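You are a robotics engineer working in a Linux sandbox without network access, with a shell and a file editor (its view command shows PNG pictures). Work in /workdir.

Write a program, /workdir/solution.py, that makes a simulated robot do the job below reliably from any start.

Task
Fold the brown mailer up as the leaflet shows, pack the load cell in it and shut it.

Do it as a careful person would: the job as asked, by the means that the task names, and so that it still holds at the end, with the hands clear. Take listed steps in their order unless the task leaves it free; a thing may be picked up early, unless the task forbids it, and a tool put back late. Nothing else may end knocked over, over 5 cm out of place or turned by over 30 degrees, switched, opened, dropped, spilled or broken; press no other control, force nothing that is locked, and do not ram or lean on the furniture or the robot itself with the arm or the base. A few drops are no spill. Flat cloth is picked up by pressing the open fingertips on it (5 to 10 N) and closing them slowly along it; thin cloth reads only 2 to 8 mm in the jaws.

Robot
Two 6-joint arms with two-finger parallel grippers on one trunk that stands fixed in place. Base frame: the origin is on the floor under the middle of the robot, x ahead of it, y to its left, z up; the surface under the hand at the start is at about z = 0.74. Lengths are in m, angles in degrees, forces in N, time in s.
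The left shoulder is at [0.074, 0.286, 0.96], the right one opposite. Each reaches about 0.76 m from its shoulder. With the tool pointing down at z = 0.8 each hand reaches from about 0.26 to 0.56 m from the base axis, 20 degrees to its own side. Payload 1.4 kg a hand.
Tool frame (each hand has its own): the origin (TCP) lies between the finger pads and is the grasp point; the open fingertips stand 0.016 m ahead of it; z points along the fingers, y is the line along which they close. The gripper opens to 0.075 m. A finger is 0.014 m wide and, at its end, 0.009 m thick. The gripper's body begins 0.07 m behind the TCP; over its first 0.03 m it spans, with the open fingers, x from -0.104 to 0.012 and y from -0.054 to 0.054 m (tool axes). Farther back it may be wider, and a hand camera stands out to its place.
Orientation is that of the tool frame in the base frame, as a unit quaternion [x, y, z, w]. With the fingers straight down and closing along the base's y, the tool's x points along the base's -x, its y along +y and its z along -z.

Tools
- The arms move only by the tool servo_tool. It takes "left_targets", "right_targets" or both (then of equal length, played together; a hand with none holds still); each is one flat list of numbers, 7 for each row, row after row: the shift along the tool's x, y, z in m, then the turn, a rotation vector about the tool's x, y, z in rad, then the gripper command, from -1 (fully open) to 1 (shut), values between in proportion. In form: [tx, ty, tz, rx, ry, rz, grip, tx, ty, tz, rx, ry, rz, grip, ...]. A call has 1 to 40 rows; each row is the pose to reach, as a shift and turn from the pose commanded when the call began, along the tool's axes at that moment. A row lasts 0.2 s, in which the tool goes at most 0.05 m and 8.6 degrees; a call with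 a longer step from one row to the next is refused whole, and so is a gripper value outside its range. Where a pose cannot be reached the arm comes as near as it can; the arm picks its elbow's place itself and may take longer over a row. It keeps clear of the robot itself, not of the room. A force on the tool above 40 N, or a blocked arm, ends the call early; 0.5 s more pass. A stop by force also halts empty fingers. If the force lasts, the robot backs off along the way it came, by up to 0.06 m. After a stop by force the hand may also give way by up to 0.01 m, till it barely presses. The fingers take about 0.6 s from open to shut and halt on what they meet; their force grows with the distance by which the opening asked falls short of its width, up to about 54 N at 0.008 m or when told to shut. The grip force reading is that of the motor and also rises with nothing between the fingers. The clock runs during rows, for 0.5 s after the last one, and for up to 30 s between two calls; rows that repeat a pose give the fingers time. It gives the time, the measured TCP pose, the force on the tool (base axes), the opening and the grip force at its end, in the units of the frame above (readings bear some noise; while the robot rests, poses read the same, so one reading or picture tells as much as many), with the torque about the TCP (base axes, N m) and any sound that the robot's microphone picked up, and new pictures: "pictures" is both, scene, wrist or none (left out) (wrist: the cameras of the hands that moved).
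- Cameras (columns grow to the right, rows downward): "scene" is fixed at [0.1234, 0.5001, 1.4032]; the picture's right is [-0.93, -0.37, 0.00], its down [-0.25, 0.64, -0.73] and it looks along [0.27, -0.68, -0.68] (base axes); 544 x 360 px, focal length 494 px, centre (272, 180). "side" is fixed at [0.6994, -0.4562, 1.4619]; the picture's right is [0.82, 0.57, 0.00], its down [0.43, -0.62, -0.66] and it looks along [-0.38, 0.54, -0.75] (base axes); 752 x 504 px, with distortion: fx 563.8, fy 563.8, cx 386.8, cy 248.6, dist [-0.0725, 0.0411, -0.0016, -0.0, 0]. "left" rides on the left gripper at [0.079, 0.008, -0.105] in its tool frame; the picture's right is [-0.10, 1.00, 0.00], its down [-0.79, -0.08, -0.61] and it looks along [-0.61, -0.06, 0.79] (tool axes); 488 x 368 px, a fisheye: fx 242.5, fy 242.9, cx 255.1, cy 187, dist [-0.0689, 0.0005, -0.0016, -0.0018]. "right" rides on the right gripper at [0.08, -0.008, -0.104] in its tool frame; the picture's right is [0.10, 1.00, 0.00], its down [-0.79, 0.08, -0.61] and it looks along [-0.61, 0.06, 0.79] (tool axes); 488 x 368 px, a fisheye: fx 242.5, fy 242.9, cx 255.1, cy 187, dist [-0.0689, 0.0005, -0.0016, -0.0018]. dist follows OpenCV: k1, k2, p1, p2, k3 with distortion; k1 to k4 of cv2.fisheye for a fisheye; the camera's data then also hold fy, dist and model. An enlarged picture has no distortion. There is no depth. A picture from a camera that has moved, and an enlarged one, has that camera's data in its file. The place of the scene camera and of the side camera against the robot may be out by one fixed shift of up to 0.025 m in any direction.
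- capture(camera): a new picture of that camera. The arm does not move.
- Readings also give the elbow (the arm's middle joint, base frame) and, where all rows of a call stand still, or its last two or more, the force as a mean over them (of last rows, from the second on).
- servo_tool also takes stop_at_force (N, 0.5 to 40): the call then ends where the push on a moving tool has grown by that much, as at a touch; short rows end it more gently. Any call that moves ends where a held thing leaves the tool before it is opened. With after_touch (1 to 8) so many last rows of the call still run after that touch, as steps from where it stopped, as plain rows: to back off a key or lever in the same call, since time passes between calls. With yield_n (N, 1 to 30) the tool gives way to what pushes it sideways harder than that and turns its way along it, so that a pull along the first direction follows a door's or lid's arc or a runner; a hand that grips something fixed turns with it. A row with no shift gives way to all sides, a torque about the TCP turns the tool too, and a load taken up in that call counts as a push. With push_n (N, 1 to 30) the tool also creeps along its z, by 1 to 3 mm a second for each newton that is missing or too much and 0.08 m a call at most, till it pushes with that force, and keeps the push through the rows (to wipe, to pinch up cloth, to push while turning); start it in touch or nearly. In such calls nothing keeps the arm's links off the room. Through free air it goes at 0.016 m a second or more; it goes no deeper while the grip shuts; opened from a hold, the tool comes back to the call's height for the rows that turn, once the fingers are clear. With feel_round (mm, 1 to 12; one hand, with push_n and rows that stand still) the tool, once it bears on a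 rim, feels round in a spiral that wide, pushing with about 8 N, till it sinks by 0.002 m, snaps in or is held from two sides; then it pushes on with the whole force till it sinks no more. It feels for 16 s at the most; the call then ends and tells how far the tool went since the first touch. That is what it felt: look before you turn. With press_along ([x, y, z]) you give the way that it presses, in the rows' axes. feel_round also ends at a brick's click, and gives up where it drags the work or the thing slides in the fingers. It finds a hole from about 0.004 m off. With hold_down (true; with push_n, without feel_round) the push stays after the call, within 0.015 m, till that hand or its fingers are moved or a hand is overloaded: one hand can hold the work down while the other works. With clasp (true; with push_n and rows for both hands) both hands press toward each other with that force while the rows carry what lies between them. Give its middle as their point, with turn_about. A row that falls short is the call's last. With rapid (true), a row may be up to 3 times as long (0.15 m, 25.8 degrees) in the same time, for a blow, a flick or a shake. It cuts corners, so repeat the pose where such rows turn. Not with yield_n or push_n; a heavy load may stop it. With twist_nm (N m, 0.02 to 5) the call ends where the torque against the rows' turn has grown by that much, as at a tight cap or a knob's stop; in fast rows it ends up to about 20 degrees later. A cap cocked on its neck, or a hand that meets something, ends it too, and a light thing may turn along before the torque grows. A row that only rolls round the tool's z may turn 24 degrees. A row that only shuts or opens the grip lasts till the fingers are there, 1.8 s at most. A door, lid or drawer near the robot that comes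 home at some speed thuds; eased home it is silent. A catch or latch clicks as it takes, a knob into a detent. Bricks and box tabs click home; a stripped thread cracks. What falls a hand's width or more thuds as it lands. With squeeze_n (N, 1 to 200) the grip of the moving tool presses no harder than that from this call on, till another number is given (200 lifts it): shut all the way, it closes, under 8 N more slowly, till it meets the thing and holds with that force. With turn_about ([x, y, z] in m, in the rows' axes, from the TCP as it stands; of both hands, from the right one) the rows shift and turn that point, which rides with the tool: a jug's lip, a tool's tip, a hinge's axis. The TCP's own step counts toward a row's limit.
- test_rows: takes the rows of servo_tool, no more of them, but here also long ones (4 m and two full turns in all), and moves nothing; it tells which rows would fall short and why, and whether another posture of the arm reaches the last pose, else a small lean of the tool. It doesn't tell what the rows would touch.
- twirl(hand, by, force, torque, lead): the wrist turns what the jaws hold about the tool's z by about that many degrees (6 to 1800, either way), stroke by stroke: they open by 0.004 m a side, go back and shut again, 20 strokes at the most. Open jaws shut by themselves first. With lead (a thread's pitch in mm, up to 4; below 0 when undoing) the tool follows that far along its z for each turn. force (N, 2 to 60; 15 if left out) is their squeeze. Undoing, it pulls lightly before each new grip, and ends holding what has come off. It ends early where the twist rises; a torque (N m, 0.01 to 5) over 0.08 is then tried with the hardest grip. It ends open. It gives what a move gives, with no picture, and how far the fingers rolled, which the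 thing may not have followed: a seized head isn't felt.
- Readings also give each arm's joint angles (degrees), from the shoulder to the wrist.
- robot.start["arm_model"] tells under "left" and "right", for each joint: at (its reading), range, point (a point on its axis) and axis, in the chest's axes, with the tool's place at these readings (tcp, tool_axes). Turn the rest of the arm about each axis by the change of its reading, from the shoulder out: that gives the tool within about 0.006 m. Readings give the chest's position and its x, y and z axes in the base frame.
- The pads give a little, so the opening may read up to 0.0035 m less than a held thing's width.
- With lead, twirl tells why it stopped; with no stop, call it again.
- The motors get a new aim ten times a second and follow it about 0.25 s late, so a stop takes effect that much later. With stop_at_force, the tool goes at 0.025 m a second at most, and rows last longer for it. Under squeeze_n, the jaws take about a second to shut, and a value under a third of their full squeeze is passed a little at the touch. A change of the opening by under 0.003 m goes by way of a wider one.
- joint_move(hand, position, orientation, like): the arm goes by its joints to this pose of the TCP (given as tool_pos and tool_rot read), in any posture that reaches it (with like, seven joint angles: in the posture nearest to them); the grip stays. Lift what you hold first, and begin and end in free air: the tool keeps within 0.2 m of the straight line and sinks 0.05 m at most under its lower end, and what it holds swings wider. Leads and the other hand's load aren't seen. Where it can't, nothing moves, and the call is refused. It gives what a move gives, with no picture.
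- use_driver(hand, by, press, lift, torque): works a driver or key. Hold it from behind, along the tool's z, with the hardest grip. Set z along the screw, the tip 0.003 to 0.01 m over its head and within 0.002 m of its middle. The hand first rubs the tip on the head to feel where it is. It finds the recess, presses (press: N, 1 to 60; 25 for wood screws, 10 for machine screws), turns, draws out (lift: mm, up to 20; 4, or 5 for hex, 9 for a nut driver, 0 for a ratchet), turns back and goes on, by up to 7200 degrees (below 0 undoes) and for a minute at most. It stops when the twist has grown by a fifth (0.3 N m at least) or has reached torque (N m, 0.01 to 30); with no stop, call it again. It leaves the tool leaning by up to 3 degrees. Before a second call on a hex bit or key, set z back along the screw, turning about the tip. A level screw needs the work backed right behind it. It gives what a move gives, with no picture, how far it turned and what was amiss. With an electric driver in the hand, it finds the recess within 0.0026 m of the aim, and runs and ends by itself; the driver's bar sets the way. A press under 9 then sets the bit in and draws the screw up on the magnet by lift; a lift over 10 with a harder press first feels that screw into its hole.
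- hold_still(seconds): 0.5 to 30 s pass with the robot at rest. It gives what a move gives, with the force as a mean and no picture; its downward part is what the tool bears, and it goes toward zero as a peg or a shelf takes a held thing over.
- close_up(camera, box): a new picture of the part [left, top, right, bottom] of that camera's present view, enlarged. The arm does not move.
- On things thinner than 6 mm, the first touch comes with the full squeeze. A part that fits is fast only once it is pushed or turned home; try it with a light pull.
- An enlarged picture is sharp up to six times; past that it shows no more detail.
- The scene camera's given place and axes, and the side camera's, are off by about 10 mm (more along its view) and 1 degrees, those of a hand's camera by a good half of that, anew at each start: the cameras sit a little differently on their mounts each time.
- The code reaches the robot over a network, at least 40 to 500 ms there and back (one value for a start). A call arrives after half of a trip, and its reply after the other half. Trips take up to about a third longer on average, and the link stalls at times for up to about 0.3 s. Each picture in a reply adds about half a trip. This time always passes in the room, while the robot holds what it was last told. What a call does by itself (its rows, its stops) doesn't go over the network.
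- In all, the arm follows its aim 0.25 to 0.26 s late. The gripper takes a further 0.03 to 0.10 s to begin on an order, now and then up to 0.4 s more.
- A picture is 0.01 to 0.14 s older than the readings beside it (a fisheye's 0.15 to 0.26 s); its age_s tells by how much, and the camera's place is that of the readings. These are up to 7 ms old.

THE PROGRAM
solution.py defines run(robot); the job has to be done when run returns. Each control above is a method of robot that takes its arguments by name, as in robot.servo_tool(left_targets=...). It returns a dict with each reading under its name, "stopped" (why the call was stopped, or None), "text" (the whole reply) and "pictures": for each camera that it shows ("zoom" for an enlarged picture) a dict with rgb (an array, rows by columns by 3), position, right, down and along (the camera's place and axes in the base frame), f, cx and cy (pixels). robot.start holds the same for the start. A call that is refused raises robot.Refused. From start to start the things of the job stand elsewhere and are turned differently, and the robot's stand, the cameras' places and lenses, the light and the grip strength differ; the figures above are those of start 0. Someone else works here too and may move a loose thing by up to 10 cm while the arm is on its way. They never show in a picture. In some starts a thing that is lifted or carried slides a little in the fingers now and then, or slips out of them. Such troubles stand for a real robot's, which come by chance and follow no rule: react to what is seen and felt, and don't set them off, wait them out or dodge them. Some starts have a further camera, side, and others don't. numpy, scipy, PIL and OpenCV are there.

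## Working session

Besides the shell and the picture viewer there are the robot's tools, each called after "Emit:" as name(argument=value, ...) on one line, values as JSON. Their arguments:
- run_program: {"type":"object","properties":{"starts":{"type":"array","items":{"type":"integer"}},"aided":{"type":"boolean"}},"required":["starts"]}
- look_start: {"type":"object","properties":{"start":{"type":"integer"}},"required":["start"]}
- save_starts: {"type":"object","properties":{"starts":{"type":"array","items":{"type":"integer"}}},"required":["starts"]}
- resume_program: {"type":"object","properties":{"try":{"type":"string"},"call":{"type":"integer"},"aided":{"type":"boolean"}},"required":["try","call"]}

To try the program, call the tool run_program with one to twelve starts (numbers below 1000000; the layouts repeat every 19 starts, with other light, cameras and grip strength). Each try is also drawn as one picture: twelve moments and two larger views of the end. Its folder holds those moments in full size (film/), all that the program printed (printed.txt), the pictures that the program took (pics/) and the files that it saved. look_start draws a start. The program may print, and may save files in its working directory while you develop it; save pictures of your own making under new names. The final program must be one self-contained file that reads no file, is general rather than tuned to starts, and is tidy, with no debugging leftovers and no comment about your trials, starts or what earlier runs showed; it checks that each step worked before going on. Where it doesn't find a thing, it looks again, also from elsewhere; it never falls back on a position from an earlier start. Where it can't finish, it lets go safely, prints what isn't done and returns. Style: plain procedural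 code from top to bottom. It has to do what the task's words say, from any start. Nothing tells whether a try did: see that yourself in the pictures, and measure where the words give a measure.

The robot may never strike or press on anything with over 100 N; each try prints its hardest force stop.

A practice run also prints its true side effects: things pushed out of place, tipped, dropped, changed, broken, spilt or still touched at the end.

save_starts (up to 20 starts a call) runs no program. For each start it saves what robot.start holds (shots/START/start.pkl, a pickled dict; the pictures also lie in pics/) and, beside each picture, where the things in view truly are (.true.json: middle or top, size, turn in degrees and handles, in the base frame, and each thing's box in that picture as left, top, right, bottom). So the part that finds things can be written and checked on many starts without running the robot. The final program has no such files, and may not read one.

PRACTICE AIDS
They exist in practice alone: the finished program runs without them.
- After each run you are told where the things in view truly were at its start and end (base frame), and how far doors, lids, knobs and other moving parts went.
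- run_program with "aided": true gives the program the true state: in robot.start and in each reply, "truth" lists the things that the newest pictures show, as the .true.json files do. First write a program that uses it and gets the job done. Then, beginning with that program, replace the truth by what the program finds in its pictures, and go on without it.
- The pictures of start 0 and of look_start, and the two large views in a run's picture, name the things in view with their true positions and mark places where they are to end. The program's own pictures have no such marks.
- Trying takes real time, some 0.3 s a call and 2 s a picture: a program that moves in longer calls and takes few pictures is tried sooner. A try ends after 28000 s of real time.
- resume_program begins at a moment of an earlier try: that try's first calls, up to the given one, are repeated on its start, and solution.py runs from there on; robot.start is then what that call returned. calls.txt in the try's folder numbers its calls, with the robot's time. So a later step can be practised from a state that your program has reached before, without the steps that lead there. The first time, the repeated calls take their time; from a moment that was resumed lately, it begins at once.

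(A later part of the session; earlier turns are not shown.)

Emit:
run_program(starts=[0,5,10,12,3,7,1,14], aided=true)

```text
start 0: the program ran to its end; ended at 1124 s after 497 calls; force stops 2, the hardest at 40 N; side effects: none; picture: runs/079_start0/film.png
truly, at the start (base frame, m): brown mailer middle [0.294, -0.034, 0.741], turned -102.0 degrees; load cell middle [0.368, -0.214, 0.758], turned 69.0 degrees; brown mailer inside top [0.298, -0.035, 0.743], turned -102.0 degrees; brown mailer right inner wall middle [0.262, -0.183, 0.741], turned to -0.0 degrees (shut 90.0, open 0.0); brown mailer left front ear middle [0.247, 0.067, 0.741], turned to -0.0 degrees (shut 90.0, open 0.0); red cable nut middle [0.385, -0.477, 0.897], turned -90.0 degrees; brown mailer left outer wall middle [0.315, 0.062, 0.741], turned to -0.0 degrees (shut 90.0, open 0.0); cable bushing middle [0.385, -0.477, 0.881], turned -90.0 degrees; brown mailer left wall top middle [0.321, 0.089, 0.741], turned to -0.0 degrees (shut 90.0, open 0.0); brown mailer right wall top middle [0.267, -0.157, 0.741], turned to -0.0 degrees (shut 90.0, open 0.0); blue head plate middle [0.385, -0.477, 0.869], turned -90.0 degrees; brown mailer front wall middle [0.227, -0.019, 0.741], turned to 0.0 degrees (shut 90.0, open 0.0); brown mailer left inner wall middle [0.326, 0.116, 0.741], turned to -0.0 degrees (shut 90.0, open 0.0); rubber middle [0.385, -0.477, 0.855], turned -90.0 degrees; cracked rubber middle [0.415, -0.337, 0.748], turned -90.0 degrees; brown mailer right outer wall middle [0.273, -0.13, 0.741], turned to -0.0 degrees (shut 90.0, open 0.0)
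truly, at the end (base frame, m): brown mailer middle [0.438, 0.111, 0.741], turned -97.0 degrees; load cell middle [0.433, 0.088, 0.761], turned 138.0 degrees; brown mailer inside top [0.442, 0.111, 0.743], turned -97.0 degrees; red cable nut middle [0.385, -0.477, 0.897], turned -90.0 degrees; cable bushing middle [0.385, -0.477, 0.881], turned -90.0 degrees; blue head plate middle [0.385, -0.477, 0.869], turned -90.0 degrees; rubber middle [0.385, -0.477, 0.855], turned -90.0 degrees; neck disc middle [0.385, -0.477, 0.842], turned -90.0 degrees; rubber middle [0.385, -0.477, 0.83], turned -90.0 degrees; neck disc middle [0.385, -0.477, 0.817], turned -90.0 degrees; rubber middle [0.385, -0.477, 0.805], turned -90.0 degrees; neck disc middle [0.385, -0.477, 0.792], turned -90.0 degrees; cracked rubber middle [0.415, -0.337, 0.748], turned -90.0 degrees; brown mailer left lid wing middle [0.474, 0.166, 0.833], turned to 100.0 degrees (shut 90.0, open 0.0); brown mailer left wall top middle [0.446, 0.181, 0.791], turned to 79.5 degrees (shut 90.0, open 0.0); brown mailer left front ear middle [0.42, 0.184, 0.765], turned to 89.3 degrees (shut 90.0, open 0.0)
truly, parts that move: brown mailer right inner wall turns from 90 (shut) to 0 (open) degrees: -0 at the start, -0 to 111 on the way, 98.8 at the end; brown mailer left front ear turns from 90 (shut) to 0 (open) degrees: -0 at the start, -0 to 136.6 on the way, 89.3 at the end; brown mailer left outer wall turns from 90 (shut) to 0 (open) degrees: -0 at the start, -0 to 90.6 on the way, 89.5 at the end; brown mailer left wall top turns from 90 (shut) to 0 (open) degrees: -0 at the start, -0 to 95.6 on the way, 79.5 at the end; brown mailer right wall top turns from 90 (shut) to 0 (open) degrees: -0 at the start, -0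 to 98.7 on the way, 80.3 at the end; brown mailer front wall turns from 90 (shut) to 0 (open) degrees: 0 at the start, 0 to 96.2 on the way, 86.6 at the end; brown mailer left inner wall turns from 90 (shut) to 0 (open) degrees: -0 at the start, -0 to 108.2 on the way, 99.5 at the end; brown mailer right outer wall turns from 90 (shut) to 0 (open) degrees: -0 at the start, -0 to 90.6 on the way, 89.5 at the end

start 5: the program ran to its end; ended at 906 s after 433 calls; force stops 0; side effects: none; picture: runs/079_start5/film.png
truly, at the start (base frame, m): brown mailer middle [0.508, 0.215, 0.741], turned -124.0 degrees; load cell middle [0.585, -0.058, 0.758], turned -114.0 degrees; brown mailer inside top [0.511, 0.213, 0.743], turned -124.0 degrees; brown mailer right front ear middle [0.403, 0.178, 0.741], turned to -0.0 degrees (shut 90.0, open 0.0); brown mailer front wall middle [0.451, 0.252, 0.741], turned to 0.0 degrees (shut 90.0, open 0.0); red cable nut middle [0.535, -0.277, 0.897], turned -90.0 degrees; cable bushing middle [0.535, -0.277, 0.881], turned -90.0 degrees; blue head plate middle [0.535, -0.277, 0.869], turned -90.0 degrees; rubber middle [0.535, -0.277, 0.855], turned -90.0 degrees; brown mailer right outer wall middle [0.454, 0.133, 0.741], turned to -0.0 degrees (shut 90.0, open 0.0); brown mailer right wall top middle [0.438, 0.11, 0.741], turned to -0.0 degrees (shut 90.0, open 0.0); neck disc middle [0.535, -0.277, 0.842], turned -90.0 degrees; brown mailer right inner wall middle [0.423, 0.087, 0.741], turned to -0.0 degrees (shut 90.0, open 0.0); rubber middle [0.535, -0.277, 0.83], turned -90.0 degrees; neck disc middle [0.535, -0.277, 0.817], turned -90.0 degrees; rubber middle [0.535, -0.277, 0.805], turned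 -90.0 degrees
truly, at the end (base frame, m): brown mailer middle [0.412, 0.276, 0.741], turned -70.0 degrees; load cell middle [0.419, 0.282, 0.761], turned -41.0 degrees; brown mailer inside top [0.416, 0.277, 0.743], turned -70.0 degrees; brown mailer tuck flap middle [0.465, 0.295, 0.895], turned to 0.0 degrees (shut 90.0, open 0.0); brown mailer left lid wing middle [0.433, 0.368, 0.833], turned to 0.1 degrees (shut 90.0, open 0.0); brown mailer left wall top middle [0.388, 0.342, 0.791], turned to 75.1 degrees (shut 90.0, open 0.0); brown mailer left front ear middle [0.359, 0.332, 0.768], turned to 89.4 degrees (shut 90.0, open 0.0); brown mailer lid middle [0.46, 0.293, 0.833], turned to -1.4 degrees (shut 90.0, open 0.0); brown mailer left inner wall middle [0.39, 0.339, 0.768], turned to 103.7 degrees (shut 90.0, open 0.0); brown mailer left outer wall middle [0.387, 0.345, 0.766], turned to 89.5 degrees (shut 90.0, open 0.0); brown mailer left back ear middle [0.414, 0.351, 0.765], turned to 89.3 degrees (shut 90.0, open 0.0); brown mailer front wall middle [0.366, 0.26, 0.765], turned to 77.3 degrees (shut 90.0, open 0.0); red cable nut middle [0.535, -0.277, 0.897], turned -90.0 degrees; cable bushing middle [0.535, -0.277, 0.881], turned -90.0 degrees; blue head plate middle [0.535, -0.277, 0.869], turned -90.0 degrees; rubber middle [0.535, -0.277, 0.855], turned -90.0 degrees
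truly, parts that move: brown mailer right front ear turns from 90 (shut) to 0 (open) degrees: -0 at the start, -0 to 137.6 on the way, 89.4 at the end; brown mailer front wall turns from 90 (shut) to 0 (open) degrees: 0 at the start, 0 to 88.9 on the way, 77.3 at the end; brown mailer right outer wall turns from 90 (shut) to 0 (open) degrees: -0 at the start, -0 to 90.6 on the way, 89.4 at the end; brown mailer right wall top turns from 90 (shut) to 0 (open) degrees: -0 at the start, -0 to 99 on the way, 78.6 at the end; brown mailer right inner wall turns from 90 (shut) to 0 (open) degrees: -0 at the start, -0 to 106.8 on the way, 100.4 at the end; brown mailer left front ear turns from 90 (shut) to 0 (open) degrees: -0 at the start, -0 to 153.2 on the way, 89.4 at the end; brown mailer left outer wall turns from 90 (shut) to 0 (open) degrees: -0 at the start, -0 to 91 on the way, 89.5 at the end; brown mailer back wall turns from 90 (shut) to 0 (open) degrees: -0 at the start, -0 to 136.9 on the way, 86.6 at the end

start 10: the program ran to its end; ended at 881 s after 473 calls; force stops 0; side effects: none; picture: runs/079_start10/film.png
truly, at the start (base frame, m): brown mailer middle [0.4, 0.043, 0.741], turned -73.0 degrees; load cell middle [0.547, -0.141, 0.758], turned 27.0 degrees; brown mailer inside top [0.404, 0.044, 0.743], turned -73.0 degrees; brown mailer left front ear middle [0.31, 0.108, 0.741], turned to -0.0 degrees (shut 90.0, open 0.0); red cable nut middle [0.435, -0.377, 0.897], turned -90.0 degrees; brown mailer left outer wall middle [0.371, 0.137, 0.741], turned to -0.0 degrees (shut 90.0, open 0.0); cable bushing middle [0.435, -0.377, 0.881], turned -90.0 degrees; brown mailer left wall top middle [0.363, 0.163, 0.741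], turned to -0.0 degrees (shut 90.0, open 0.0); brown mailer front wall middle [0.335, 0.023, 0.741], turned to 0.0 degrees (shut 90.0, open 0.0); blue head plate middle [0.435, -0.377, 0.869], turned -90.0 degrees; brown mailer left inner wall middle [0.355, 0.189, 0.741], turned to -0.0 degrees (shut 90.0, open 0.0); rubber middle [0.435, -0.377, 0.855], turned -90.0 degrees; neck disc middle [0.435, -0.377, 0.842], turned -90.0 degrees; brown mailer left back ear middle [0.438, 0.148, 0.741], turned to 0.0 degrees (shut 90.0, open 0.0); rubber middle [0.435, -0.377, 0.83], turned -90.0 degrees; brown mailer back wall middle [0.466, 0.064, 0.741], turned to -0.0 degrees (shut 90.0, open 0.0)
truly, at the end (base frame, m): brown mailer middle [0.406, 0.186, 0.741], turned -90.0 degrees; load cell middle [0.411, 0.182, 0.761], turned 30.0 degrees; brown mailer inside top [0.41, 0.186, 0.743], turned -90.0 degrees; red cable nut middle [0.435, -0.377, 0.897], turned -90.0 degrees; cable bushing middle [0.435, -0.377, 0.881], turned -90.0 degrees; blue head plate middle [0.435, -0.377, 0.869], turned -90.0 degrees; rubber middle [0.435, -0.377, 0.855], turned -90.0 degrees; neck disc middle [0.435, -0.377, 0.842], turned -90.0 degrees; rubber middle [0.435, -0.377, 0.83], turned -90.0 degrees; neck disc middle [0.435, -0.377, 0.817], turned -90.0 degrees; rubber middle [0.435, -0.377, 0.805], turned -90.0 degrees; neck disc middle [0.435, -0.377, 0.792], turned -90.0 degrees; brown mailer left lid wing middle [0.439, 0.246, 0.834], turned to 97.6 degrees (shut 90.0, open 0.0); rubber middle [0.435, -0.377, 0.78], turned -90.0 degrees; brown mailer left wall top middle [0.407, 0.257, 0.791], turned to 78.2 degrees (shut 90.0, open 0.0); brown mailer tuck flap middle [0.457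, 0.186, 0.896], turned to 5.3 degrees (shut 90.0, open 0.0)
truly, parts that move: brown mailer left front ear turns from 90 (shut) to 0 (open) degrees: -0 at the start, -0 to 136.5 on the way, 89.3 at the end; brown mailer left outer wall turns from 90 (shut) to 0 (open) degrees: -0 at the start, -0 to 90.5 on the way, 89.5 at the end; brown mailer left wall top turns from 90 (shut) to 0 (open) degrees: -0 at the start, -0 to 95.8 on the way, 78.2 at the end; brown mailer front wall turns from 90 (shut) to 0 (open) degrees: 0 at the start, 0 to 96.7 on the way, 86.8 at the end; brown mailer left inner wall turns from 90 (shut) to 0 (open) degrees: -0 at the start, -0 to 110.8 on the way, 100.8 at the end; brown mailer left back ear turns from 90 (shut) to 0 (open) degrees: 0 at the start, -1.7 to 152.8 on the way, 89.3 at the end; brown mailer back wall turns from 90 (shut) to 0 (open) degrees: -0 at the start, -0 to 135.7 on the way, 85.8 at the end; brown mailer left lid wing turns from 90 (shut) to 0 (open) degrees: 0 at the start, 0 to 172 on the way, 97.6 at the end

start 12: the program ran to its end; ended at 265 s after 169 calls; force stops 0; side effects: none; picture: runs/079_start12/film.png
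truly, at the start (base frame, m): brown mailer middle [0.39, 0.06, 0.741], turned -1.0 degrees; load cell middle [0.379, -0.176, 0.758], turned -19.0 degrees; brown mailer inside top [0.39, 0.064, 0.743], turned -1.0 degrees; brown mailer left back ear middle [0.303, 0.128, 0.741], turned to 0.0 degrees (shut 90.0, open 0.0); brown mailer left outer wall middle [0.292, 0.061, 0.741], turned to -0.0 degrees (shut 90.0, open 0.0); brown mailer left wall top middle [0.265, 0.062, 0.741], turned to -0.0 degrees (shut 90.0, open 0.0); brown mailer back wall middle [0.391, 0.128, 0.741], turned to -0.0 degrees (shut 90.0, open 0.0); brown mailer left inner wall middle [0.238, 0.062, 0.741], turned to -0.0 degrees (shut 90.0, open 0.0); brown mailer left lid wing middle [0.313, 0.197, 0.741], turned to 0.0 degrees (shut 90.0, open 0.0); brown mailer left front ear middle [0.301, -0.006, 0.741], turned to -0.0 degrees (shut 90.0, open 0.0); brown mailer lid middle [0.393, 0.195, 0.741], turned to -0.0 degrees (shut 90.0, open 0.0); brown mailer front wall middle [0.389, -0.008, 0.741], turned to 0.0 degrees (shut 90.0, open 0.0); brown mailer right back ear middle [0.48, 0.125, 0.741], turned to 0.0 degrees (shut 90.0, open 0.0); cracked rubber middle [0.515, -0.287, 0.748], turned -90.0 degrees; brown mailer tuck flap middle [0.394, 0.258, 0.741], turned to -0.0 degrees (shut 90.0, open 0.0); brown mailer right front ear middle [0.478, -0.008, 0.741], turned to -0.0 degrees (shut 90.0, open 0.0)
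truly, at the end (base frame, m): brown mailer middle [0.39, 0.06, 0.741], turned -1.0 degrees; load cell middle [0.308, -0.107, 0.758], turned -20.0 degrees; brown mailer inside top [0.39, 0.064, 0.743], turned -1.0 degrees; red cable nut middle [0.485, -0.427, 0.897], turned -90.0 degrees; cable bushing middle [0.485, -0.427, 0.881], turned -90.0 degrees; blue head plate middle [0.485, -0.427, 0.869], turned -90.0 degrees; rubber middle [0.485, -0.427, 0.855], turned -90.0 degrees; neck disc middle [0.485, -0.427, 0.842], turned -90.0 degrees; rubber middle [0.485, -0.427, 0.83], turned -90.0 degrees; neck disc middle [0.485, -0.427, 0.817], turned -90.0 degrees; rubber middle [0.485, -0.427, 0.805], turned -90.0 degrees; brown mailer tuck flap middle [0.394, 0.258, 0.741], turned to -0.0 degrees (shut 90.0, open 0.0); neck disc middle [0.485, -0.427, 0.792], turned -90.0 degrees; brown mailer left lid wing middle [0.313, 0.197, 0.741], turned to 0.0 degrees (shut 90.0, open 0.0); rubber middle [0.485, -0.427, 0.78], turned -90.0 degrees; brown mailer lid middle [0.393, 0.195, 0.741], turned to -0.0 degrees (shut 90.0, open 0.0)
truly, parts that move: brown mailer left back ear turns from 90 (shut) to 0 (open) degrees: 0 at the start, 0 to 0 on the way, 0 at the end; brown mailer left outer wall turns from 90 (shut) to 0 (open) degrees: -0 at the start, -0 to -0 on the way, -0 at the end; brown mailer left wall top turns from 90 (shut) to 0 (open) degrees: -0 at the start, -0 to -0 on the way, -0 at the end; brown mailer back wall turns from 90 (shut) to 0 (open) degrees: -0 at the start, -0 to -0 on the way, -0 at the end; brown mailer left inner wall turns from 90 (shut) to 0 (open) degrees: -0 at the start, -0 to -0 on the way, -0 at the end; brown mailer left lid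 wing turns from 90 (shut) to 0 (open) degrees: 0 at the start, 0 to 0 on the way, 0 at the end; brown mailer left front ear turns from 90 (shut) to 0 (open) degrees: -0 at the start, -0 to -0 on the way, -0 at the end; brown mailer lid turns from 90 (shut) to 0 (open) degrees: -0 at the start, -0 to -0 on the way, -0 at the end

start 3: the program ran to its end; ended at 950 s after 525 calls; force stops 0; side effects: none; picture: runs/079_start3/film.png
truly, at the start (base frame, m): brown mailer middle [0.433, 0.135, 0.741], turned -142.0 degrees; load cell middle [0.408, -0.113, 0.758], turned 3.0 degrees; brown mailer inside top [0.435, 0.132, 0.743], turned -142.0 degrees; brown mailer front wall middle [0.391, 0.188, 0.741], turned to 0.0 degrees (shut 90.0, open 0.0); brown mailer right front ear middle [0.322, 0.132, 0.741], turned to -0.0 degrees (shut 90.0, open 0.0); brown mailer right outer wall middle [0.356, 0.074, 0.741], turned to -0.0 degrees (shut 90.0, open 0.0); brown mailer left front ear middle [0.461, 0.242, 0.741], turned to -0.0 degrees (shut 90.0, open 0.0); brown mailer right wall top middle [0.334, 0.057, 0.741], turned to -0.0 degrees (shut 90.0, open 0.0); brown mailer right inner wall middle [0.313, 0.04, 0.741], turned to -0.0 degrees (shut 90.0, open 0.0); brown mailer left outer wall middle [0.51, 0.196, 0.741], turned to -0.0 degrees (shut 90.0, open 0.0); brown mailer back wall middle [0.476, 0.081, 0.741], turned to -0.0 degrees (shut 90.0, open 0.0); brown mailer right back ear middle [0.405, 0.028, 0.741], turned to 0.0 degrees (shut 90.0, open 0.0); brown mailer left wall top middle [0.532, 0.213, 0.741], turned to -0.0 degrees (shut 90.0, open 0.0); brown mailer left back ear middle [0.544, 0.138, 0.741], turned to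 0.0 degrees (shut 90.0, open 0.0); brown mailer left inner wall middle [0.553, 0.23, 0.741], turned to -0.0 degrees (shut 90.0, open 0.0); brown mailer lid middle [0.517, 0.029, 0.741], turned to -0.0 degrees (shut 90.0, open 0.0)
truly, at the end (base frame, m): brown mailer middle [0.408, 0.131, 0.741], turned -90.0 degrees; load cell middle [0.42, 0.134, 0.761], turned -25.0 degrees; brown mailer inside top [0.412, 0.131, 0.743], turned -90.0 degrees; red cable nut middle [0.435, -0.377, 0.897], turned -90.0 degrees; cable bushing middle [0.435, -0.377, 0.881], turned -90.0 degrees; blue head plate middle [0.435, -0.377, 0.869], turned -90.0 degrees; rubber middle [0.435, -0.377, 0.855], turned -90.0 degrees; neck disc middle [0.435, -0.377, 0.842], turned -90.0 degrees; rubber middle [0.435, -0.377, 0.83], turned -90.0 degrees; neck disc middle [0.435, -0.377, 0.817], turned -90.0 degrees; rubber middle [0.435, -0.377, 0.805], turned -90.0 degrees; neck disc middle [0.435, -0.377, 0.792], turned -90.0 degrees; rubber middle [0.435, -0.377, 0.78], turned -90.0 degrees; brown mailer left wall top middle [0.408, 0.201, 0.791], turned to 79.0 degrees (shut 90.0, open 0.0); brown mailer left lid wing middle [0.454, 0.191, 0.835], turned to 95.8 degrees (shut 90.0, open 0.0); brown mailer left front ear middle [0.381, 0.201, 0.765], turned to 89.3 degrees (shut 90.0, open 0.0)
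truly, parts that move: brown mailer front wall turns from 90 (shut) to 0 (open) degrees: 0 at the start, 0 to 94.7 on the way, 87.3 at the end; brown mailer right front ear turns from 90 (shut) to 0 (open) degrees: -0 at the start, -0 to 137.7 on the way, 89.3 at the end; brown mailer right outer wall turns from 90 (shut) to 0 (open) degrees: -0 at the start, -0 to 90.5 on the way, 89.4 at the end; brown mailer left front ear turns from 90 (shut) to 0 (open) degrees: -0 at the start, -0 to 147.9 on the way, 89.3 at the end; brown mailer right wall top turns from 90 (shut) to 0 (open) degrees: -0 at the start, -0.1 to 97.2 on the way, 79.4 at the end; brown mailer right inner wall turns from 90 (shut) to 0 (open) degrees: -0 at the start, -0 to 110.8 on the way, 99.6 at the end; brown mailer left outer wall turns from 90 (shut) to 0 (open) degrees: -0 at the start, -0 to 90.5 on the way, 89.4 at the end; brown mailer back wall turns from 90 (shut) to 0 (open) degrees: -0 at the start, -0 to 136.3 on the way, 78.8 at the end

start 7: the program ran to its end; ended at 928 s after 448 calls; force stops 3, the hardest at 40 N; side effects: none; picture: runs/079_start7/film.png
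truly, at the start (base frame, m): brown mailer middle [0.331, 0.088, 0.741], turned -96.0 degrees; load cell middle [0.33, -0.127, 0.758], turned 154.0 degrees; brown mailer inside top [0.335, 0.087, 0.743], turned -96.0 degrees; brown mailer right inner wall middle [0.315, -0.064, 0.741], turned to -0.0 degrees (shut 90.0, open 0.0); brown mailer left wall top middle [0.344, 0.213, 0.741], turned to -0.0 degrees (shut 90.0, open 0.0); brown mailer left outer wall middle [0.341, 0.185, 0.741], turned to -0.0 degrees (shut 90.0, open 0.0); brown mailer left inner wall middle [0.347, 0.24, 0.741], turned to -0.0 degrees (shut 90.0, open 0.0); brown mailer right wall top middle [0.318, -0.038, 0.741], turned to -0.0 degrees (shut 90.0, open 0.0); brown mailer left front ear middle [0.274, 0.183, 0.741], turned to -0.0 degrees (shut 90.0, open 0.0); brown mailer right outer wall middle [0.321, -0.01, 0.741], turned to -0.0 degrees (shut 90.0, open 0.0); brown mailer left back ear middle [0.407, 0.169, 0.741], turned to 0.0 degrees (shut 90.0, open 0.0); brown mailer right back ear middle [0.388, -0.007, 0.741], turned to 0.0 degrees (shut 90.0, open 0.0); brown mailer right front ear middle [0.255, 0.007, 0.741], turned to -0.0 degrees (shut 90.0, open 0.0); cracked rubber middle [0.415, -0.187, 0.748], turned -90.0 degrees; brown mailer front wall middle [0.263, 0.095, 0.741], turned to 0.0 degrees (shut 90.0, open 0.0); brown mailer back wall middle [0.399, 0.08, 0.741], turned to -0.0 degrees (shut 90.0, open 0.0)
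truly, at the end (base frame, m): brown mailer middle [0.49, 0.239, 0.741], turned -103.0 degrees; load cell middle [0.526, -0.078, 0.758], turned -177.0 degrees; brown mailer inside top [0.494, 0.238, 0.743], turned -103.0 degrees; red cable nut middle [0.385, -0.327, 0.897], turned -90.0 degrees; cable bushing middle [0.385, -0.327, 0.881], turned -90.0 degrees; blue head plate middle [0.385, -0.327, 0.869], turned -90.0 degrees; rubber middle [0.385, -0.327, 0.855], turned -90.0 degrees; neck disc middle [0.385, -0.327, 0.842], turned -90.0 degrees; rubber middle [0.385, -0.327, 0.83], turned -90.0 degrees; neck disc middle [0.385, -0.327, 0.817], turned -90.0 degrees; neck disc middle [0.385, -0.327, 0.792], turned -90.0 degrees; brown mailer tuck flap middle [0.532, 0.229, 0.896], turned to 0.5 degrees (shut 90.0, open 0.0); brown mailer front wall middle [0.443, 0.25, 0.765], turned to 78.2 degrees (shut 90.0, open 0.0); brown mailer left front ear middle [0.477, 0.314, 0.768], turned to 89.2 degrees (shut 90.0, open 0.0); brown mailer left wall top middle [0.506, 0.308, 0.791], turned to 79.1 degrees (shut 90.0, open 0.0); scrap tray middle [0.425, -0.472, 0.752], turned -90.0 degrees
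truly, parts that move: brown mailer right inner wall turns from 90 (shut) to 0 (open) degrees: -0 at the start, -0 to 126.8 on the way, 73.1 at the end; brown mailer left wall top turns from 90 (shut) to 0 (open) degrees: -0 at the start, -0.1 to 96.8 on the way, 79.1 at the end; brown mailer left outer wall turns from 90 (shut) to 0 (open) degrees: -0 at the start, -0 to 90.5 on the way, 89.5 at the end; brown mailer left inner wall turns from 90 (shut) to 0 (open) degrees: -0 at the start, -0.1 to 109.6 on the way, 99.9 at the end; brown mailer right wall top turns from 90 (shut) to 0 (open) degrees: -0 at the start, -6.6 to 97.3 on the way, 10.5 at the end; brown mailer left front ear turns from 90 (shut) to 0 (open) degrees: -0 at the start, -0 to 137.1 on the way, 89.2 at the end; brown mailer right outer wall turns from 90 (shut) to 0 (open) degrees: -0 at the start, -0 to 90.6 on the way, 52 at the end; brown mailer left back ear turns from 90 (shut) to 0 (open) degrees: 0 at the start, -1.3 to 154.4 on the way, 89.3 at the end

start 1: the program ran to its end; ended at 317 s after 139 calls; force stops 1, the hardest at 40 N; side effects: none; picture: runs/079_start1/film.png
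truly, at the start (base frame, m): brown mailer middle [0.427, 0.062, 0.741], turned 29.0 degrees; load cell middle [0.379, -0.207, 0.758], turned -39.0 degrees; brown mailer inside top [0.425, 0.066, 0.743], turned 29.0 degrees; brown mailer lid middle [0.361, 0.181, 0.741], turned to -0.0 degrees (shut 90.0, open 0.0); brown mailer tuck flap middle [0.331, 0.236, 0.741], turned to -0.0 degrees (shut 90.0, open 0.0); brown mailer left lid wing middle [0.292, 0.143, 0.741], turned to 0.0 degrees (shut 90.0, open 0.0); brown mailer back wall middle [0.393, 0.122, 0.741], turned to -0.0 degrees (shut 90.0, open 0.0); brown mailer right lid wing middle [0.431, 0.219, 0.741], turned to 0.0 degrees (shut 90.0, open 0.0); brown mailer left back ear middle [0.317, 0.078, 0.741], turned to 0.0 degrees (shut 90.0, open 0.0); brown mailer right back ear middle [0.472, 0.164, 0.741], turned to 0.0 degrees (shut 90.0, open 0.0); brown mailer left front ear middle [0.381, -0.039, 0.741], turned to -0.0 degrees (shut 90.0, open 0.0); brown mailer left inner wall middle [0.293, -0.012, 0.741], turned to -0.0 degrees (shut 90.0, open 0.0); brown mailer left wall top middle [0.316, 0.002, 0.741], turned to -0.0 degrees (shut 90.0, open 0.0); brown mailer left outer wall middle [0.341, 0.015, 0.741], turned to -0.0 degrees (shut 90.0, open 0.0); brown mailer right outer wall middle [0.512, 0.11, 0.741], turned to -0.0 degrees (shut 90.0, open 0.0); cracked rubber middle [0.515, -0.287, 0.748], turned -90.0 degrees
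truly, at the end (base frame, m): brown mailer middle [0.442, 0.053, 0.742], turned 30.0 degrees; load cell middle [0.541, -0.191, 0.758], turned 8.0 degrees; brown mailer inside top [0.44, 0.056, 0.743], turned 30.0 degrees; red cable nut middle [0.485, -0.427, 0.897], turned -90.0 degrees; cable bushing middle [0.485, -0.427, 0.881], turned -90.0 degrees; blue head plate middle [0.485, -0.427, 0.869], turned -90.0 degrees; rubber middle [0.485, -0.427, 0.855], turned -90.0 degrees; neck disc middle [0.485, -0.427, 0.842], turned -90.0 degrees; rubber middle [0.485, -0.427, 0.83], turned -90.0 degrees; neck disc middle [0.485, -0.427, 0.817], turned -90.0 degrees; rubber middle [0.485, -0.427, 0.805], turned -90.0 degrees; brown mailer tuck flap middle [0.343, 0.225, 0.742], turned to 0.0 degrees (shut 90.0, open 0.0); neck disc middle [0.485, -0.427, 0.792], turned -90.0 degrees; rubber middle [0.485, -0.427, 0.78], turned -90.0 degrees; brown mailer lid middle [0.374, 0.17, 0.742], turned to 0.0 degrees (shut 90.0, open 0.0); brown mailer right lid wing middle [0.443, 0.21, 0.742], turned to 0.0 degrees (shut 90.0, open 0.0)
truly, parts that move: brown mailer lid turns from 90 (shut) to 0 (open) degrees: -0 at the start, -0 to 0.2 on the way, 0 at the end; brown mailer tuck flap turns from 90 (shut) to 0 (open) degrees: -0 at the start, -0 to -0 on the way, 0 at the end; brown mailer left lid wing turns from 90 (shut) to 0 (open) degrees: 0 at the start, 0 to 0 on the way, 0 at the end; brown mailer back wall turns from 90 (shut) to 0 (open) degrees: -0 at the start, -0 to 0.3 on the way, 0 at the end; brown mailer right lid wing turns from 90 (shut) to 0 (open) degrees: 0 at the start, 0 to 0 on the way, 0 at the end; brown mailer left back ear turns from 90 (shut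) to 0 (open) degrees: 0 at the start, 0 to 0.3 on the way, 0.3 at the end; brown mailer right back ear turns from 90 (shut) to 0 (open) degrees: 0 at the start, 0 to 0.5 on the way, 0.5 at the end; brown mailer left front ear turns from 90 (shut) to 0 (open) degrees: -0 at the start, -0 to -0 on the way, 0 at the end

start 14: the program ran to its end; ended at 912 s after 316 calls; force stops 0; side effects: none; picture: runs/079_start14/film.png
truly, at the start (base frame, m): brown mailer middle [0.245, 0.207, 0.741], turned -67.0 degrees; load cell middle [0.437, -0.001, 0.758], turned -148.0 degrees; brown mailer inside top [0.249, 0.209, 0.743], turned -67.0 degrees; red cable nut middle [0.385, -0.277, 0.897], turned -90.0 degrees; cable bushing middle [0.385, -0.277, 0.881], turned -90.0 degrees; blue head plate middle [0.385, -0.277, 0.869], turned -90.0 degrees; rubber middle [0.385, -0.277, 0.855], turned -90.0 degrees; neck disc middle [0.385, -0.277, 0.842], turned -90.0 degrees; rubber middle [0.385, -0.277, 0.83], turned -90.0 degrees; neck disc middle [0.385, -0.277, 0.817], turned -90.0 degrees; rubber middle [0.385, -0.277, 0.805], turned -90.0 degrees; neck disc middle [0.385, -0.277, 0.792], turned -90.0 degrees; rubber middle [0.385, -0.277, 0.78], turned -90.0 degrees; brown mailer left lid wing middle [0.338, 0.334, 0.741], turned to 0.0 degrees (shut 90.0, open 0.0); scrap tray middle [0.425, -0.422, 0.752], turned -90.0 degrees; brown mailer left back ear middle [0.271, 0.315, 0.741], turned to 0.0 degrees (shut 90.0, open 0.0)
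truly, at the end (base frame, m): brown mailer middle [0.305, 0.3, 0.742], turned -70.0 degrees; load cell middle [0.467, -0.038, 0.758], turned 180.0 degrees; brown mailer inside top [0.309, 0.301, 0.743], turned -70.0 degrees; brown mailer back wall middle [0.37, 0.323, 0.742], turned to 0.0 degrees (shut 90.0, open 0.0); brown mailer right back ear middle [0.398, 0.239, 0.742], turned to 0.1 degrees (shut 90.0, open 0.0); brown mailer left back ear middle [0.338, 0.405, 0.742], turned to 0.1 degrees (shut 90.0, open 0.0); brown mailer lid middle [0.433, 0.345, 0.742], turned to -0.0 degrees (shut 90.0, open 0.0); brown mailer front wall middle [0.241, 0.277, 0.742], turned to 0.0 degrees (shut 90.0, open 0.0); brown mailer right outer wall middle [0.338, 0.207, 0.742], turned to 0.0 degrees (shut 90.0, open 0.0); brown mailer left outer wall middle [0.272, 0.392, 0.742], turned to 0.0 degrees (shut 90.0, open 0.0); brown mailer right lid wing middle [0.46, 0.271, 0.742], turned to 0.0 degrees (shut 90.0, open 0.0); brown mailer right wall top middle [0.348, 0.181, 0.742], turned to 0.0 degrees (shut 90.0, open 0.0); brown mailer left lid wing middle [0.406, 0.42, 0.742], turned to 0.0 degrees (shut 90.0, open 0.0); brown mailer left wall top middle [0.263, 0.418, 0.742], turned to -0.0 degrees (shut 90.0, open 0.0); brown mailer right front ear middle [0.272, 0.194, 0.742], turned to 0.0 degrees (shut 90.0, open 0.0); brown mailer left front ear middle [0.212, 0.36, 0.742], turned to 0.0 degrees (shut 90.0, open 0.0)
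truly, parts that move: brown mailer left lid wing turns from 90 (shut) to 0 (open) degrees: 0 at the start, 0 to 0.1 on the way, 0 at the end; brown mailer left back ear turns from 90 (shut) to 0 (open) degrees: 0 at the start, 0 to 0.1 on the way, 0.1 at the end; brown mailer left wall top turns from 90 (shut) to 0 (open) degrees: -0 at the start, -0 to -0 on the way, -0 at the end; brown mailer back wall turns from 90 (shut) to 0 (open) degrees: -0 at the start, -0 to 0.1 on the way, 0 at the end; brown mailer left outer wall turns from 90 (shut) to 0 (open) degrees: -0 at the start, -0 to -0 on the way, 0 at the end; brown mailer lid turns from 90 (shut) to 0 (open) degrees: -0 at the start, -0 to -0 on the way, -0 at the end; brown mailer left inner wall turns from 90 (shut) to 0 (open) degrees: -0 at the start, -0 to -0 on the way, -0 at the end; brown mailer right back ear turns from 90 (shut) to 0 (open) degrees: 0 at the start, 0 to 0.1 on the way, 0.1 at the end
```

```bash
cd /workdir; for s in 12 1 14; do echo "#### $s"; cut -c1-190 runs/079_start$s/out.txt; done
```

```text
#### 12
== 0 find the blank call 0 t 0.0 
== 1 calibrate the arms call 10 t 10.8 
  cal 13 worst 2.5 [-0.2 -0.3  0.4  0.9  2.   0.2] [ 1.   0.8 -1.2  0.9  1.8  2. ] q 0.8669724770642202
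== 2 set the load cell aside call 39 t 71.2 {'tape': -184, 'near': 244, 'left': 280, 'far': 644}
  42 disc True [-2. -4.] 0.84 [-1.  0.]
  45 disc False [14. 16.] 0.00 [ 84. -53.]
  48 disc False [  7. -10.] 0.00 [ 77. -79.]
  50 disc True [-2.  5.] 0.83 [-2.  0.]
  53 disc False [ 1. -1.] 0.12 [-1. -1.]
  56 disc True [0. 0.] 0.85 [-2.  0.]
  59 disc False [ 1. -2.] 0.10 [-1. -2.]
  62 disc True [0. 0.] 0.84 [-2.  0.]
  65 disc False [ 1. -2.] 0.13 [-1. -2.]
  68 disc True [-1. -1.] 0.85 [-3. -1.]
>> 68 Trying to set the load cell aside: the load cell was missed.
  76 disc True [1. 1.] 0.85 [-2.  0.]
  79 disc False [ 1. -2.] 0.11 [-1. -2.]
  82 disc True [0. 0.] 0.84 [-2.  0.]
  85 disc False [ 1. -1.] 0.11 [-1. -1.]
  88 disc True [-1.  0.] 0.84 [-3.  0.]
  91 disc False [ 1. -1.] 0.11 [-2. -1.]
  94 disc True [1. 0.] 0.84 [-2.  0.]
  97 disc False [ 1. -2.] 0.10 [-1. -2.]
  100 disc True [0. 0.] 0.84 [-2.  0.]
>> 100 Trying to set the load cell aside: the load cell was missed.
  108 disc True [-1.  0.] 0.84 [-3.  0.]
  111 disc False [ 2. -2.] 0.12 [-1. -2.]
  114 disc True [1. 0.] 0.84 [-2.  0.]
  117 disc False [ 0. -1.] 0.12 [-2. -1.]
  120 disc True [0. 0.] 0.84 [-2.  0.]
  123 disc False [ 1. -1.] 0.11 [-1. -1.]
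  126 disc True [0. 0.] 0.85 [-2.  0.]
  129 disc False [ 1. -2.] 0.10 [-1. -2.]
  132 disc True [0. 0.] 0.84 [-2.  0.]
>> 132 Trying to set the load cell aside: the load cell was missed.
  140 disc True [0. 0.] 0.84 [-2.  0.]
  143 disc False [0. 0.] 0.13 [-2.  0.]
  146 disc True [-1. -1.] 0.85 [-3. -1.]
  149 disc False [ 3. -2.] 0.11 [ 0. -3.]
  152 disc True [1. 1.] 0.84 [-2.  0.]
  155 disc False [0. 0.] 0.12 [-2.  0.]
  158 disc True [0. 0.] 0.84 [-2.  0.]
  161 disc False [ 1. -2.] 0.13 [-1. -2.]
  164 disc True [-1.  0.] 0.83 [-3.  0.]
>> 164 Trying to set the load cell aside: the load cell was missed.
FAILED 2
#### 1
== 0 find the blank call 0 t 0.0 
== 1 calibrate the arms call 10 t 13.6 
  cal 13 worst 2.5 [-1.1 -0.2  0.2  0.7 -0.1  2.5] [ 0.8 -0.1  0.1 -1.2  1.3  0.1] q 0.95
== 2 set the load cell aside call 39 t 85.5 {'tape': -188, 'near': 248, 'left': 280, 'far': 616}
  42 disc True [ -5. -10.] 0.87 [ 0. -3.]
  45 disc True [1. 2.] 0.90 [ 1. -1.]
  54 disc True [-2. -4.] 0.84 [ 3.4 -0.6]
== 3 raise the front wall call 55 t 126.7 
  58 look l [429  65  30] [1.6 2.8 0.8]  q 1.00
  ! 63 ['wedge_edge'] stopped stopped in row 9 (left hand): the held thing left the tool; the commanded pose is now the measured one
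  ! 66 ['wedge_edge'] stopped stopped in row 1 (left hand): the arm was blocked (hand on something outside); the commanded pose is now the m
>> 68 Trying to raise the front wall: stopped in row 1 (left hand): the arm was blocked (hand on something outside); the commanded pose is now the measured one.
  80 look l [432  62  30] [2.1 2.9 0.8] front=0/14 q 0.75 0.72 0.73
  ! 85 ['wedge_edge'] stopped stopped in row 9 (left hand): the arm was blocked; the commanded pose is now the measured one
  ! 86 ['set_aim'] stopped stopped (left hand): the held thing left the tool; the commanded pose is now the measured one
  ! 86 ['set_aim'] stopped (left hand) the held thing left the tool; the commanded pose is now the measured one
>> 87 Trying to raise the front wall: stopped in row 9 (left hand): the arm was blocked; the commanded pose is now the measured one.
  99 look l [441  55  30] [2.6 3.5 1.1] front=0/26 q 0.74 0.71 0.73
  ! 104 ['wedge_edge'] stopped stopped in row 9 (left hand): the arm was blocked; the commanded pose is now the measured one
>> 106 Trying to raise the front wall: stopped in row 9 (left hand): the arm was blocked; the commanded pose is now the measured one.
  118 look l [444  53  31] [2.  3.  0.6] front=0/35 q 0.73 0.70 0.73
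  127 look l [450  50  31] [4.8 5.8 1.2] front=36/39 q 0.99
  ! 132 ['lever_wall'] stopped stopped in row 5 (left hand): the force on the tool passed its limit at 40 N (the readings are from after the 
>> 134 Trying to raise the front wall: stopped in row 5 (left hand): the force on the tool passed its limit at 40 N (the readings are from after the stop); the commanded pose is now the meas
FAILED 3
#### 14
== 0 find the blank call 0 t 0.0 
== 1 calibrate the arms call 10 t 12.2 
  cal 13 worst 2.4 [-1.7 -0.3  0.4  1.7 -1.4 -0.3] [ 1.2 -0.   0.3 -0.   1.5 -1.7] q 0.845
== 2 set the load cell aside call 39 t 79.3 {'tape': -36, 'near': 148, 'left': 428, 'far': 532}
  42 disc True [ 2. -8.] 0.92 [-7.  5.]
  45 disc True [ 0. -2.] 0.90 [-7.  3.]
  54 disc True [1. 1.] 0.92 [-2.7  4.6]
== 3 raise the front wall call 55 t 124.5 
  58 look l [240 208 -66] [-5.4  1.4  1.2]  q 0.97
  66 look l [308 302 -70] [-7.6  3.   0.4]  q 0.98
  74 look l [299 302 -70] [-7.7  3.5  0.4]  q 0.99
  82 look l [298 302 -70] [-7.7  3.2  0.4]  q 0.99
  90 look l [298 303 -69] [-7.6  4.   0.5]  q 0.99
  98 look l [298 303 -70] [-7.7  3.6  0.4]  q 0.99
  106 look l [298 303 -70] [-7.6  3.6  0.3]  q 0.99
  114 look l [298 303 -70] [-7.6  3.7  0.4]  q 1.00
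  122 look l [298 303 -70] [-7.9  3.8  0.3]  q 0.99
  130 look l [298 303 -70] [-7.8  3.5  0.4]  q 1.00
  138 look l [298 302 -70] [-7.8  3.3  0.4]  q 1.00
  146 look l [298 303 -70] [-7.8  3.8  0.4]  q 1.00
  154 look l [298 303 -70] [-8.2  3.6  0.4]  q 1.00
  162 look l [298 303 -70] [-7.8  3.7  0.4]  q 0.99
  170 look l [298 303 -70] [-7.7  3.6  0.3]  q 1.00
  178 look l [299 303 -70] [-7.5  3.9  0.4]  q 1.00
  186 look l [298 303 -70] [-7.5  3.5  0.3]  q 1.00
  194 look l [297 303 -70] [-7.7  3.7  0.3]  q 0.99
>> 194 Trying to raise the front wall: the front wall does not come up.
  202 look l [297 303 -70] [-7.6  4.1  0.4]  q 1.00
  210 look l [297 303 -70] [-7.8  2.7  0.3]  q 0.99
  218 look l [297 303 -70] [-7.7  3.1  0.4]  q 1.00
  226 look l [297 303 -70] [-7.7  2.9  0.4]  q 1.00
  234 look l [298 303 -70] [-7.3  2.6  0.4]  q 1.00
  242 look l [297 303 -70] [-7.5  2.8  0.3]  q 0.99
  250 look l [297 303 -70] [-7.9  2.8  0.4]  q 0.99
  258 look l [297 303 -70] [-7.7  2.6  0.3]  q 1.00
  266 look l [297 303 -70] [-7.9  2.6  0.3]  q 0.99
  274 look l [297 303 -70] [-7.8  2.8  0.4]  q 1.00
  282 look l [297 303 -70] [-7.7  3.   0.4]  q 1.00
  290 look l [297 303 -70] [-7.9  2.8  0.4]  q 1.00
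  298 look l [298 303 -70] [-7.3  3.   0.3]  q 1.00
  306 look l [297 303 -70] [-8.   2.9  0.3]  q 1.00
  314 look l [297 303 -70] [-7.8  3.1  0.4]  q 1.00
CRASH     reply = note(S['robot'].servo_tool(pictures='none', **targets, **options))
                 ~~~~~~~~~~~~~~~~~~~~~^^^^^^^^^^^^^^^^^^^^^^^^^^^^^^^^^^^^^^^
  File "solution.py", line 1908, in call
    if MARKS and N[0] - MARKS[max(MARKS)][1] > BUDGET: raise RuntimeError('budget')
                                                       ^^^^^^^^^^^^^^^^^^^^^^^^^^^^
RuntimeError: budget
```

```bash
cd /workdir && cat tr.sh; for s in 0 5 10 3 7; do echo "#### $s"; grep -E '^(==|>>|FAILED|CRASH|DONE|  !)' runs/079_start$s/out.txt | grep -v "left the tool" | cut -c1-150; done
```

```text
#!/bin/bash
# tr.sh RUNDIR names... : trace lines with only these angles
d=$(ls -d runs/$1* | tail -1); shift
python3 - "$d" "$@" <<'P'
import sys,re
for l in open(sys.argv[1]+'/out.txt'):
    p=l.rstrip().split('|')
    if len(p)==3:
        a=dict(x.split('=') for x in p[1].split());print(re.sub(' +',' ',p[0]),*[f'{n}={a.get(n,"-")}' for n in sys.argv[2:]],re.sub(' +',' ',p[2]))
    else: print(l.rstrip()[:170].replace('the commanded pose is now the measured one',''))
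P
#### 0
== 0 find the blank call 0 t 0.0 
== 1 calibrate the arms call 10 t 13.0 
== 2 set the load cell aside call 39 t 83.8 {'tape': -244, 'near': 148, 'left': 220, 'far': 616}
== 3 raise the front wall call 55 t 128.3 
  ! 83 ['lever_wall'] stopped stopped in row 12 (right hand): the force on the tool passed its limit at 40 N (the readings are from after th
>> 85 Trying to raise the front wall: stopped in row 12 (right hand): the force on the tool passed its limit at 40 N (the readings are from after the 
  ! 98 ['lever_wall'] stopped stopped in row 12 (right hand): the force on the tool passed its limit at 40 N (the readings are from after th
>> 100 Trying to raise the front wall: stopped in row 12 (right hand): the force on the tool passed its limit at 40 N (the readings are from after the
== 4 raise the back wall call 117 t 270.1 
== 5 turn the mailer to face the robot call 170 t 435.4 
== 6 fold the left ears in call 196 t 502.6 
== 7 fold the right ears in call 216 t 558.3 
== 8 raise the right side wall call 238 t 612.7 
== 9 roll the left side wall over call 250 t 640.5 
  ! 296 ['seat_tab'] heard click
== 10 roll the right side wall over call 310 t 741.7 
  ! 334 ['seat_tab'] heard click
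== 11 pack the load cell call 340 t 811.7 
== 12 shut the lid call 360 t 861.5 
>> 429 Trying to shut the lid: the tuck flap did not bend.
>> 452 Trying to shut the lid: the right wing did not fold.
>> 472 Trying to shut the lid: the right wing did not fold.
>> 492 Trying to shut the lid: the right wing did not fold.
FAILED 12
#### 5
== 0 find the blank call 0 t 0.0 
== 1 calibrate the arms call 10 t 9.6 
== 2 set the load cell aside call 39 t 64.8 {'tape': -48, 'near': 296, 'left': 420, 'far': 764}
== 3 raise the front wall call 55 t 102.1 
== 4 raise the back wall call 94 t 185.5 
== 5 turn the mailer to face the robot call 133 t 287.7 
== 6 fold the left ears in call 159 t 348.7 
== 7 fold the right ears in call 179 t 397.6 
== 8 raise the right side wall call 201 t 444.9 
== 9 roll the left side wall over call 213 t 470.0 
>> 250 Trying to roll the left side wall over: the right hand missed the lid.
== 10 roll the right side wall over call 332 t 669.9 
  ! 354 ['seat_tab'] heard click
== 11 pack the load cell call 362 t 743.8 
>> 386 Trying to pack the load cell: the load cell is not in the tray.
>> 404 Trying to pack the load cell: the right hand cannot reach.
>> 416 Trying to pack the load cell: the right hand cannot reach.
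>> 428 Trying to pack the load cell: the right hand cannot reach.
FAILED 11
#### 10
== 0 find the blank call 0 t 0.0 
== 1 calibrate the arms call 10 t 10.7 
== 2 set the load cell aside call 39 t 69.8 {'tape': -152, 'near': 208, 'left': 312, 'far': 656}
== 3 raise the front wall call 55 t 104.0 
== 4 raise the back wall call 85 t 156.8 
== 5 turn the mailer to face the robot call 124 t 255.9 
== 6 fold the left ears in call 150 t 315.9 
== 7 fold the right ears in call 170 t 365.0 
== 8 raise the right side wall call 192 t 411.6 
== 9 roll the left side wall over call 204 t 436.8 
  ! 254 ['seat_tab'] heard click
== 10 roll the right side wall over call 268 t 523.0 
  ! 287 ['set_aim'] heard click
== 11 pack the load cell call 295 t 581.4 
>> 312 Trying to pack the load cell: the load cell slipped out.
== 12 shut the lid call 336 t 664.1 
>> 405 Trying to shut the lid: the tuck flap did not bend.
>> 428 Trying to shut the lid: the right wing did not fold.
>> 448 Trying to shut the lid: the right wing did not fold.
>> 468 Trying to shut the lid: the right wing did not fold.
FAILED 12
#### 3
== 0 find the blank call 0 t 0.0 
== 1 calibrate the arms call 10 t 10.6 
== 2 set the load cell aside call 39 t 67.4 {'tape': -160, 'near': 208, 'left': 308, 'far': 620}
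== 3 raise the front wall call 55 t 101.7 
== 4 raise the back wall call 94 t 187.9 
== 5 turn the mailer to face the robot call 147 t 315.1 
== 6 fold the left ears in call 173 t 373.8 
== 7 fold the right ears in call 193 t 421.8 
== 8 raise the right side wall call 215 t 468.6 
== 9 roll the left side wall over call 227 t 492.6 
  ! 277 ['seat_tab'] heard click
== 10 roll the right side wall over call 291 t 576.0 
  ! 314 ['seat_tab'] heard click
== 11 pack the load cell call 320 t 637.1 
== 12 shut the lid call 340 t 678.9 
>> 409 Trying to shut the lid: the tuck flap did not bend.
>> 453 Trying to shut the lid: the tuck flap did not bend.
>> 497 Trying to shut the lid: the tuck flap did not bend.
>> 520 Trying to shut the lid: the right wing did not fold.
FAILED 12
#### 7
== 0 find the blank call 0 t 0.0 
== 1 calibrate the arms call 10 t 11.9 
== 2 set the load cell aside call 39 t 75.5 {'tape': -80, 'near': 156, 'left': 380, 'far': 596}
== 3 raise the front wall call 55 t 114.0 
  ! 74 ['wedge_edge'] stopped stopped in row 3 (left hand): the force on the tool passed its limit at 40 N (the readings are from after the 
>> 76 Trying to raise the front wall: stopped in row 3 (left hand): the force on the tool passed its limit at 40 N (the readings are from after the st
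  ! 107 ['lever_wall'] stopped stopped in row 7 (left hand): the force on the tool passed its limit at 40 N (the readings are from after the 
>> 109 Trying to raise the front wall: stopped in row 7 (left hand): the force on the tool passed its limit at 40 N (the readings are from after the s
  ! 122 ['lever_wall'] stopped stopped in row 6 (left hand): the force on the tool passed its limit at 40 N (the readings are from after the 
>> 124 Trying to raise the front wall: stopped in row 6 (left hand): the force on the tool passed its limit at 40 N (the readings are from after the s
== 4 raise the back wall call 141 t 274.5 
== 5 turn the mailer to face the robot call 180 t 376.6 
== 6 fold the left ears in call 193 t 409.4 
== 7 fold the right ears in call 213 t 460.8 
== 8 raise the right side wall call 235 t 510.0 
== 9 roll the left side wall over call 247 t 536.4 
  ! 297 ['seat_tab'] heard click
== 10 roll the right side wall over call 311 t 631.0 
  ! 334 ['seat_tab'] right hand out of reach, approached as far as the arm can row 4 (row 4: the arm would meet the other arm; short by 0.004 m and 4.
  ! 335 ['seat_tab'] right hand out of reach, approached as far as the arm can row 1 (row 1: the arm would meet the other arm; short by 0.005 m and 2.
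  ! 336 ['seat_tab'] right hand out of reach, approached as far as the arm can row 1 (row 1: the arm would meet the other arm; short by 0.005 m and 2.
  ! 337 ['seat_tab'] right hand out of reach, approached as far as the arm can row 1 (row 1: the arm would meet the other arm; short by 0.004 m and 2.
  ! 338 ['seat_tab'] right hand out of reach, approached as far as the arm can row 1 (row 1: the arm would meet the other arm; short by 0.009 m and 1.
  ! 340 ['seat_tab'] right hand out of reach, approached as far as the arm can row 2 (row 2: the arm would meet the other arm; short by 0.004 m and 2.
  ! 341 ['seat_tab'] right hand out of reach, approached as far as the arm can row 1 (row 1: the arm would meet the other arm; short by 0.005 m and 2.
  ! 342 ['seat_tab'] right hand out of reach, approached as far as the arm can row 1 (row 1: the arm would meet the other arm; short by 0.006 m and 2.
>> 358 Trying to roll the right side wall over: the right inner wall did not come down.
>> 383 Trying to roll the right side wall over: the right inner wall did not come down.
>> 408 Trying to roll the right side wall over: the right inner wall did not come down.
>> 433 Trying to roll the right side wall over: the right inner wall did not come down.
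FAILED 10
```

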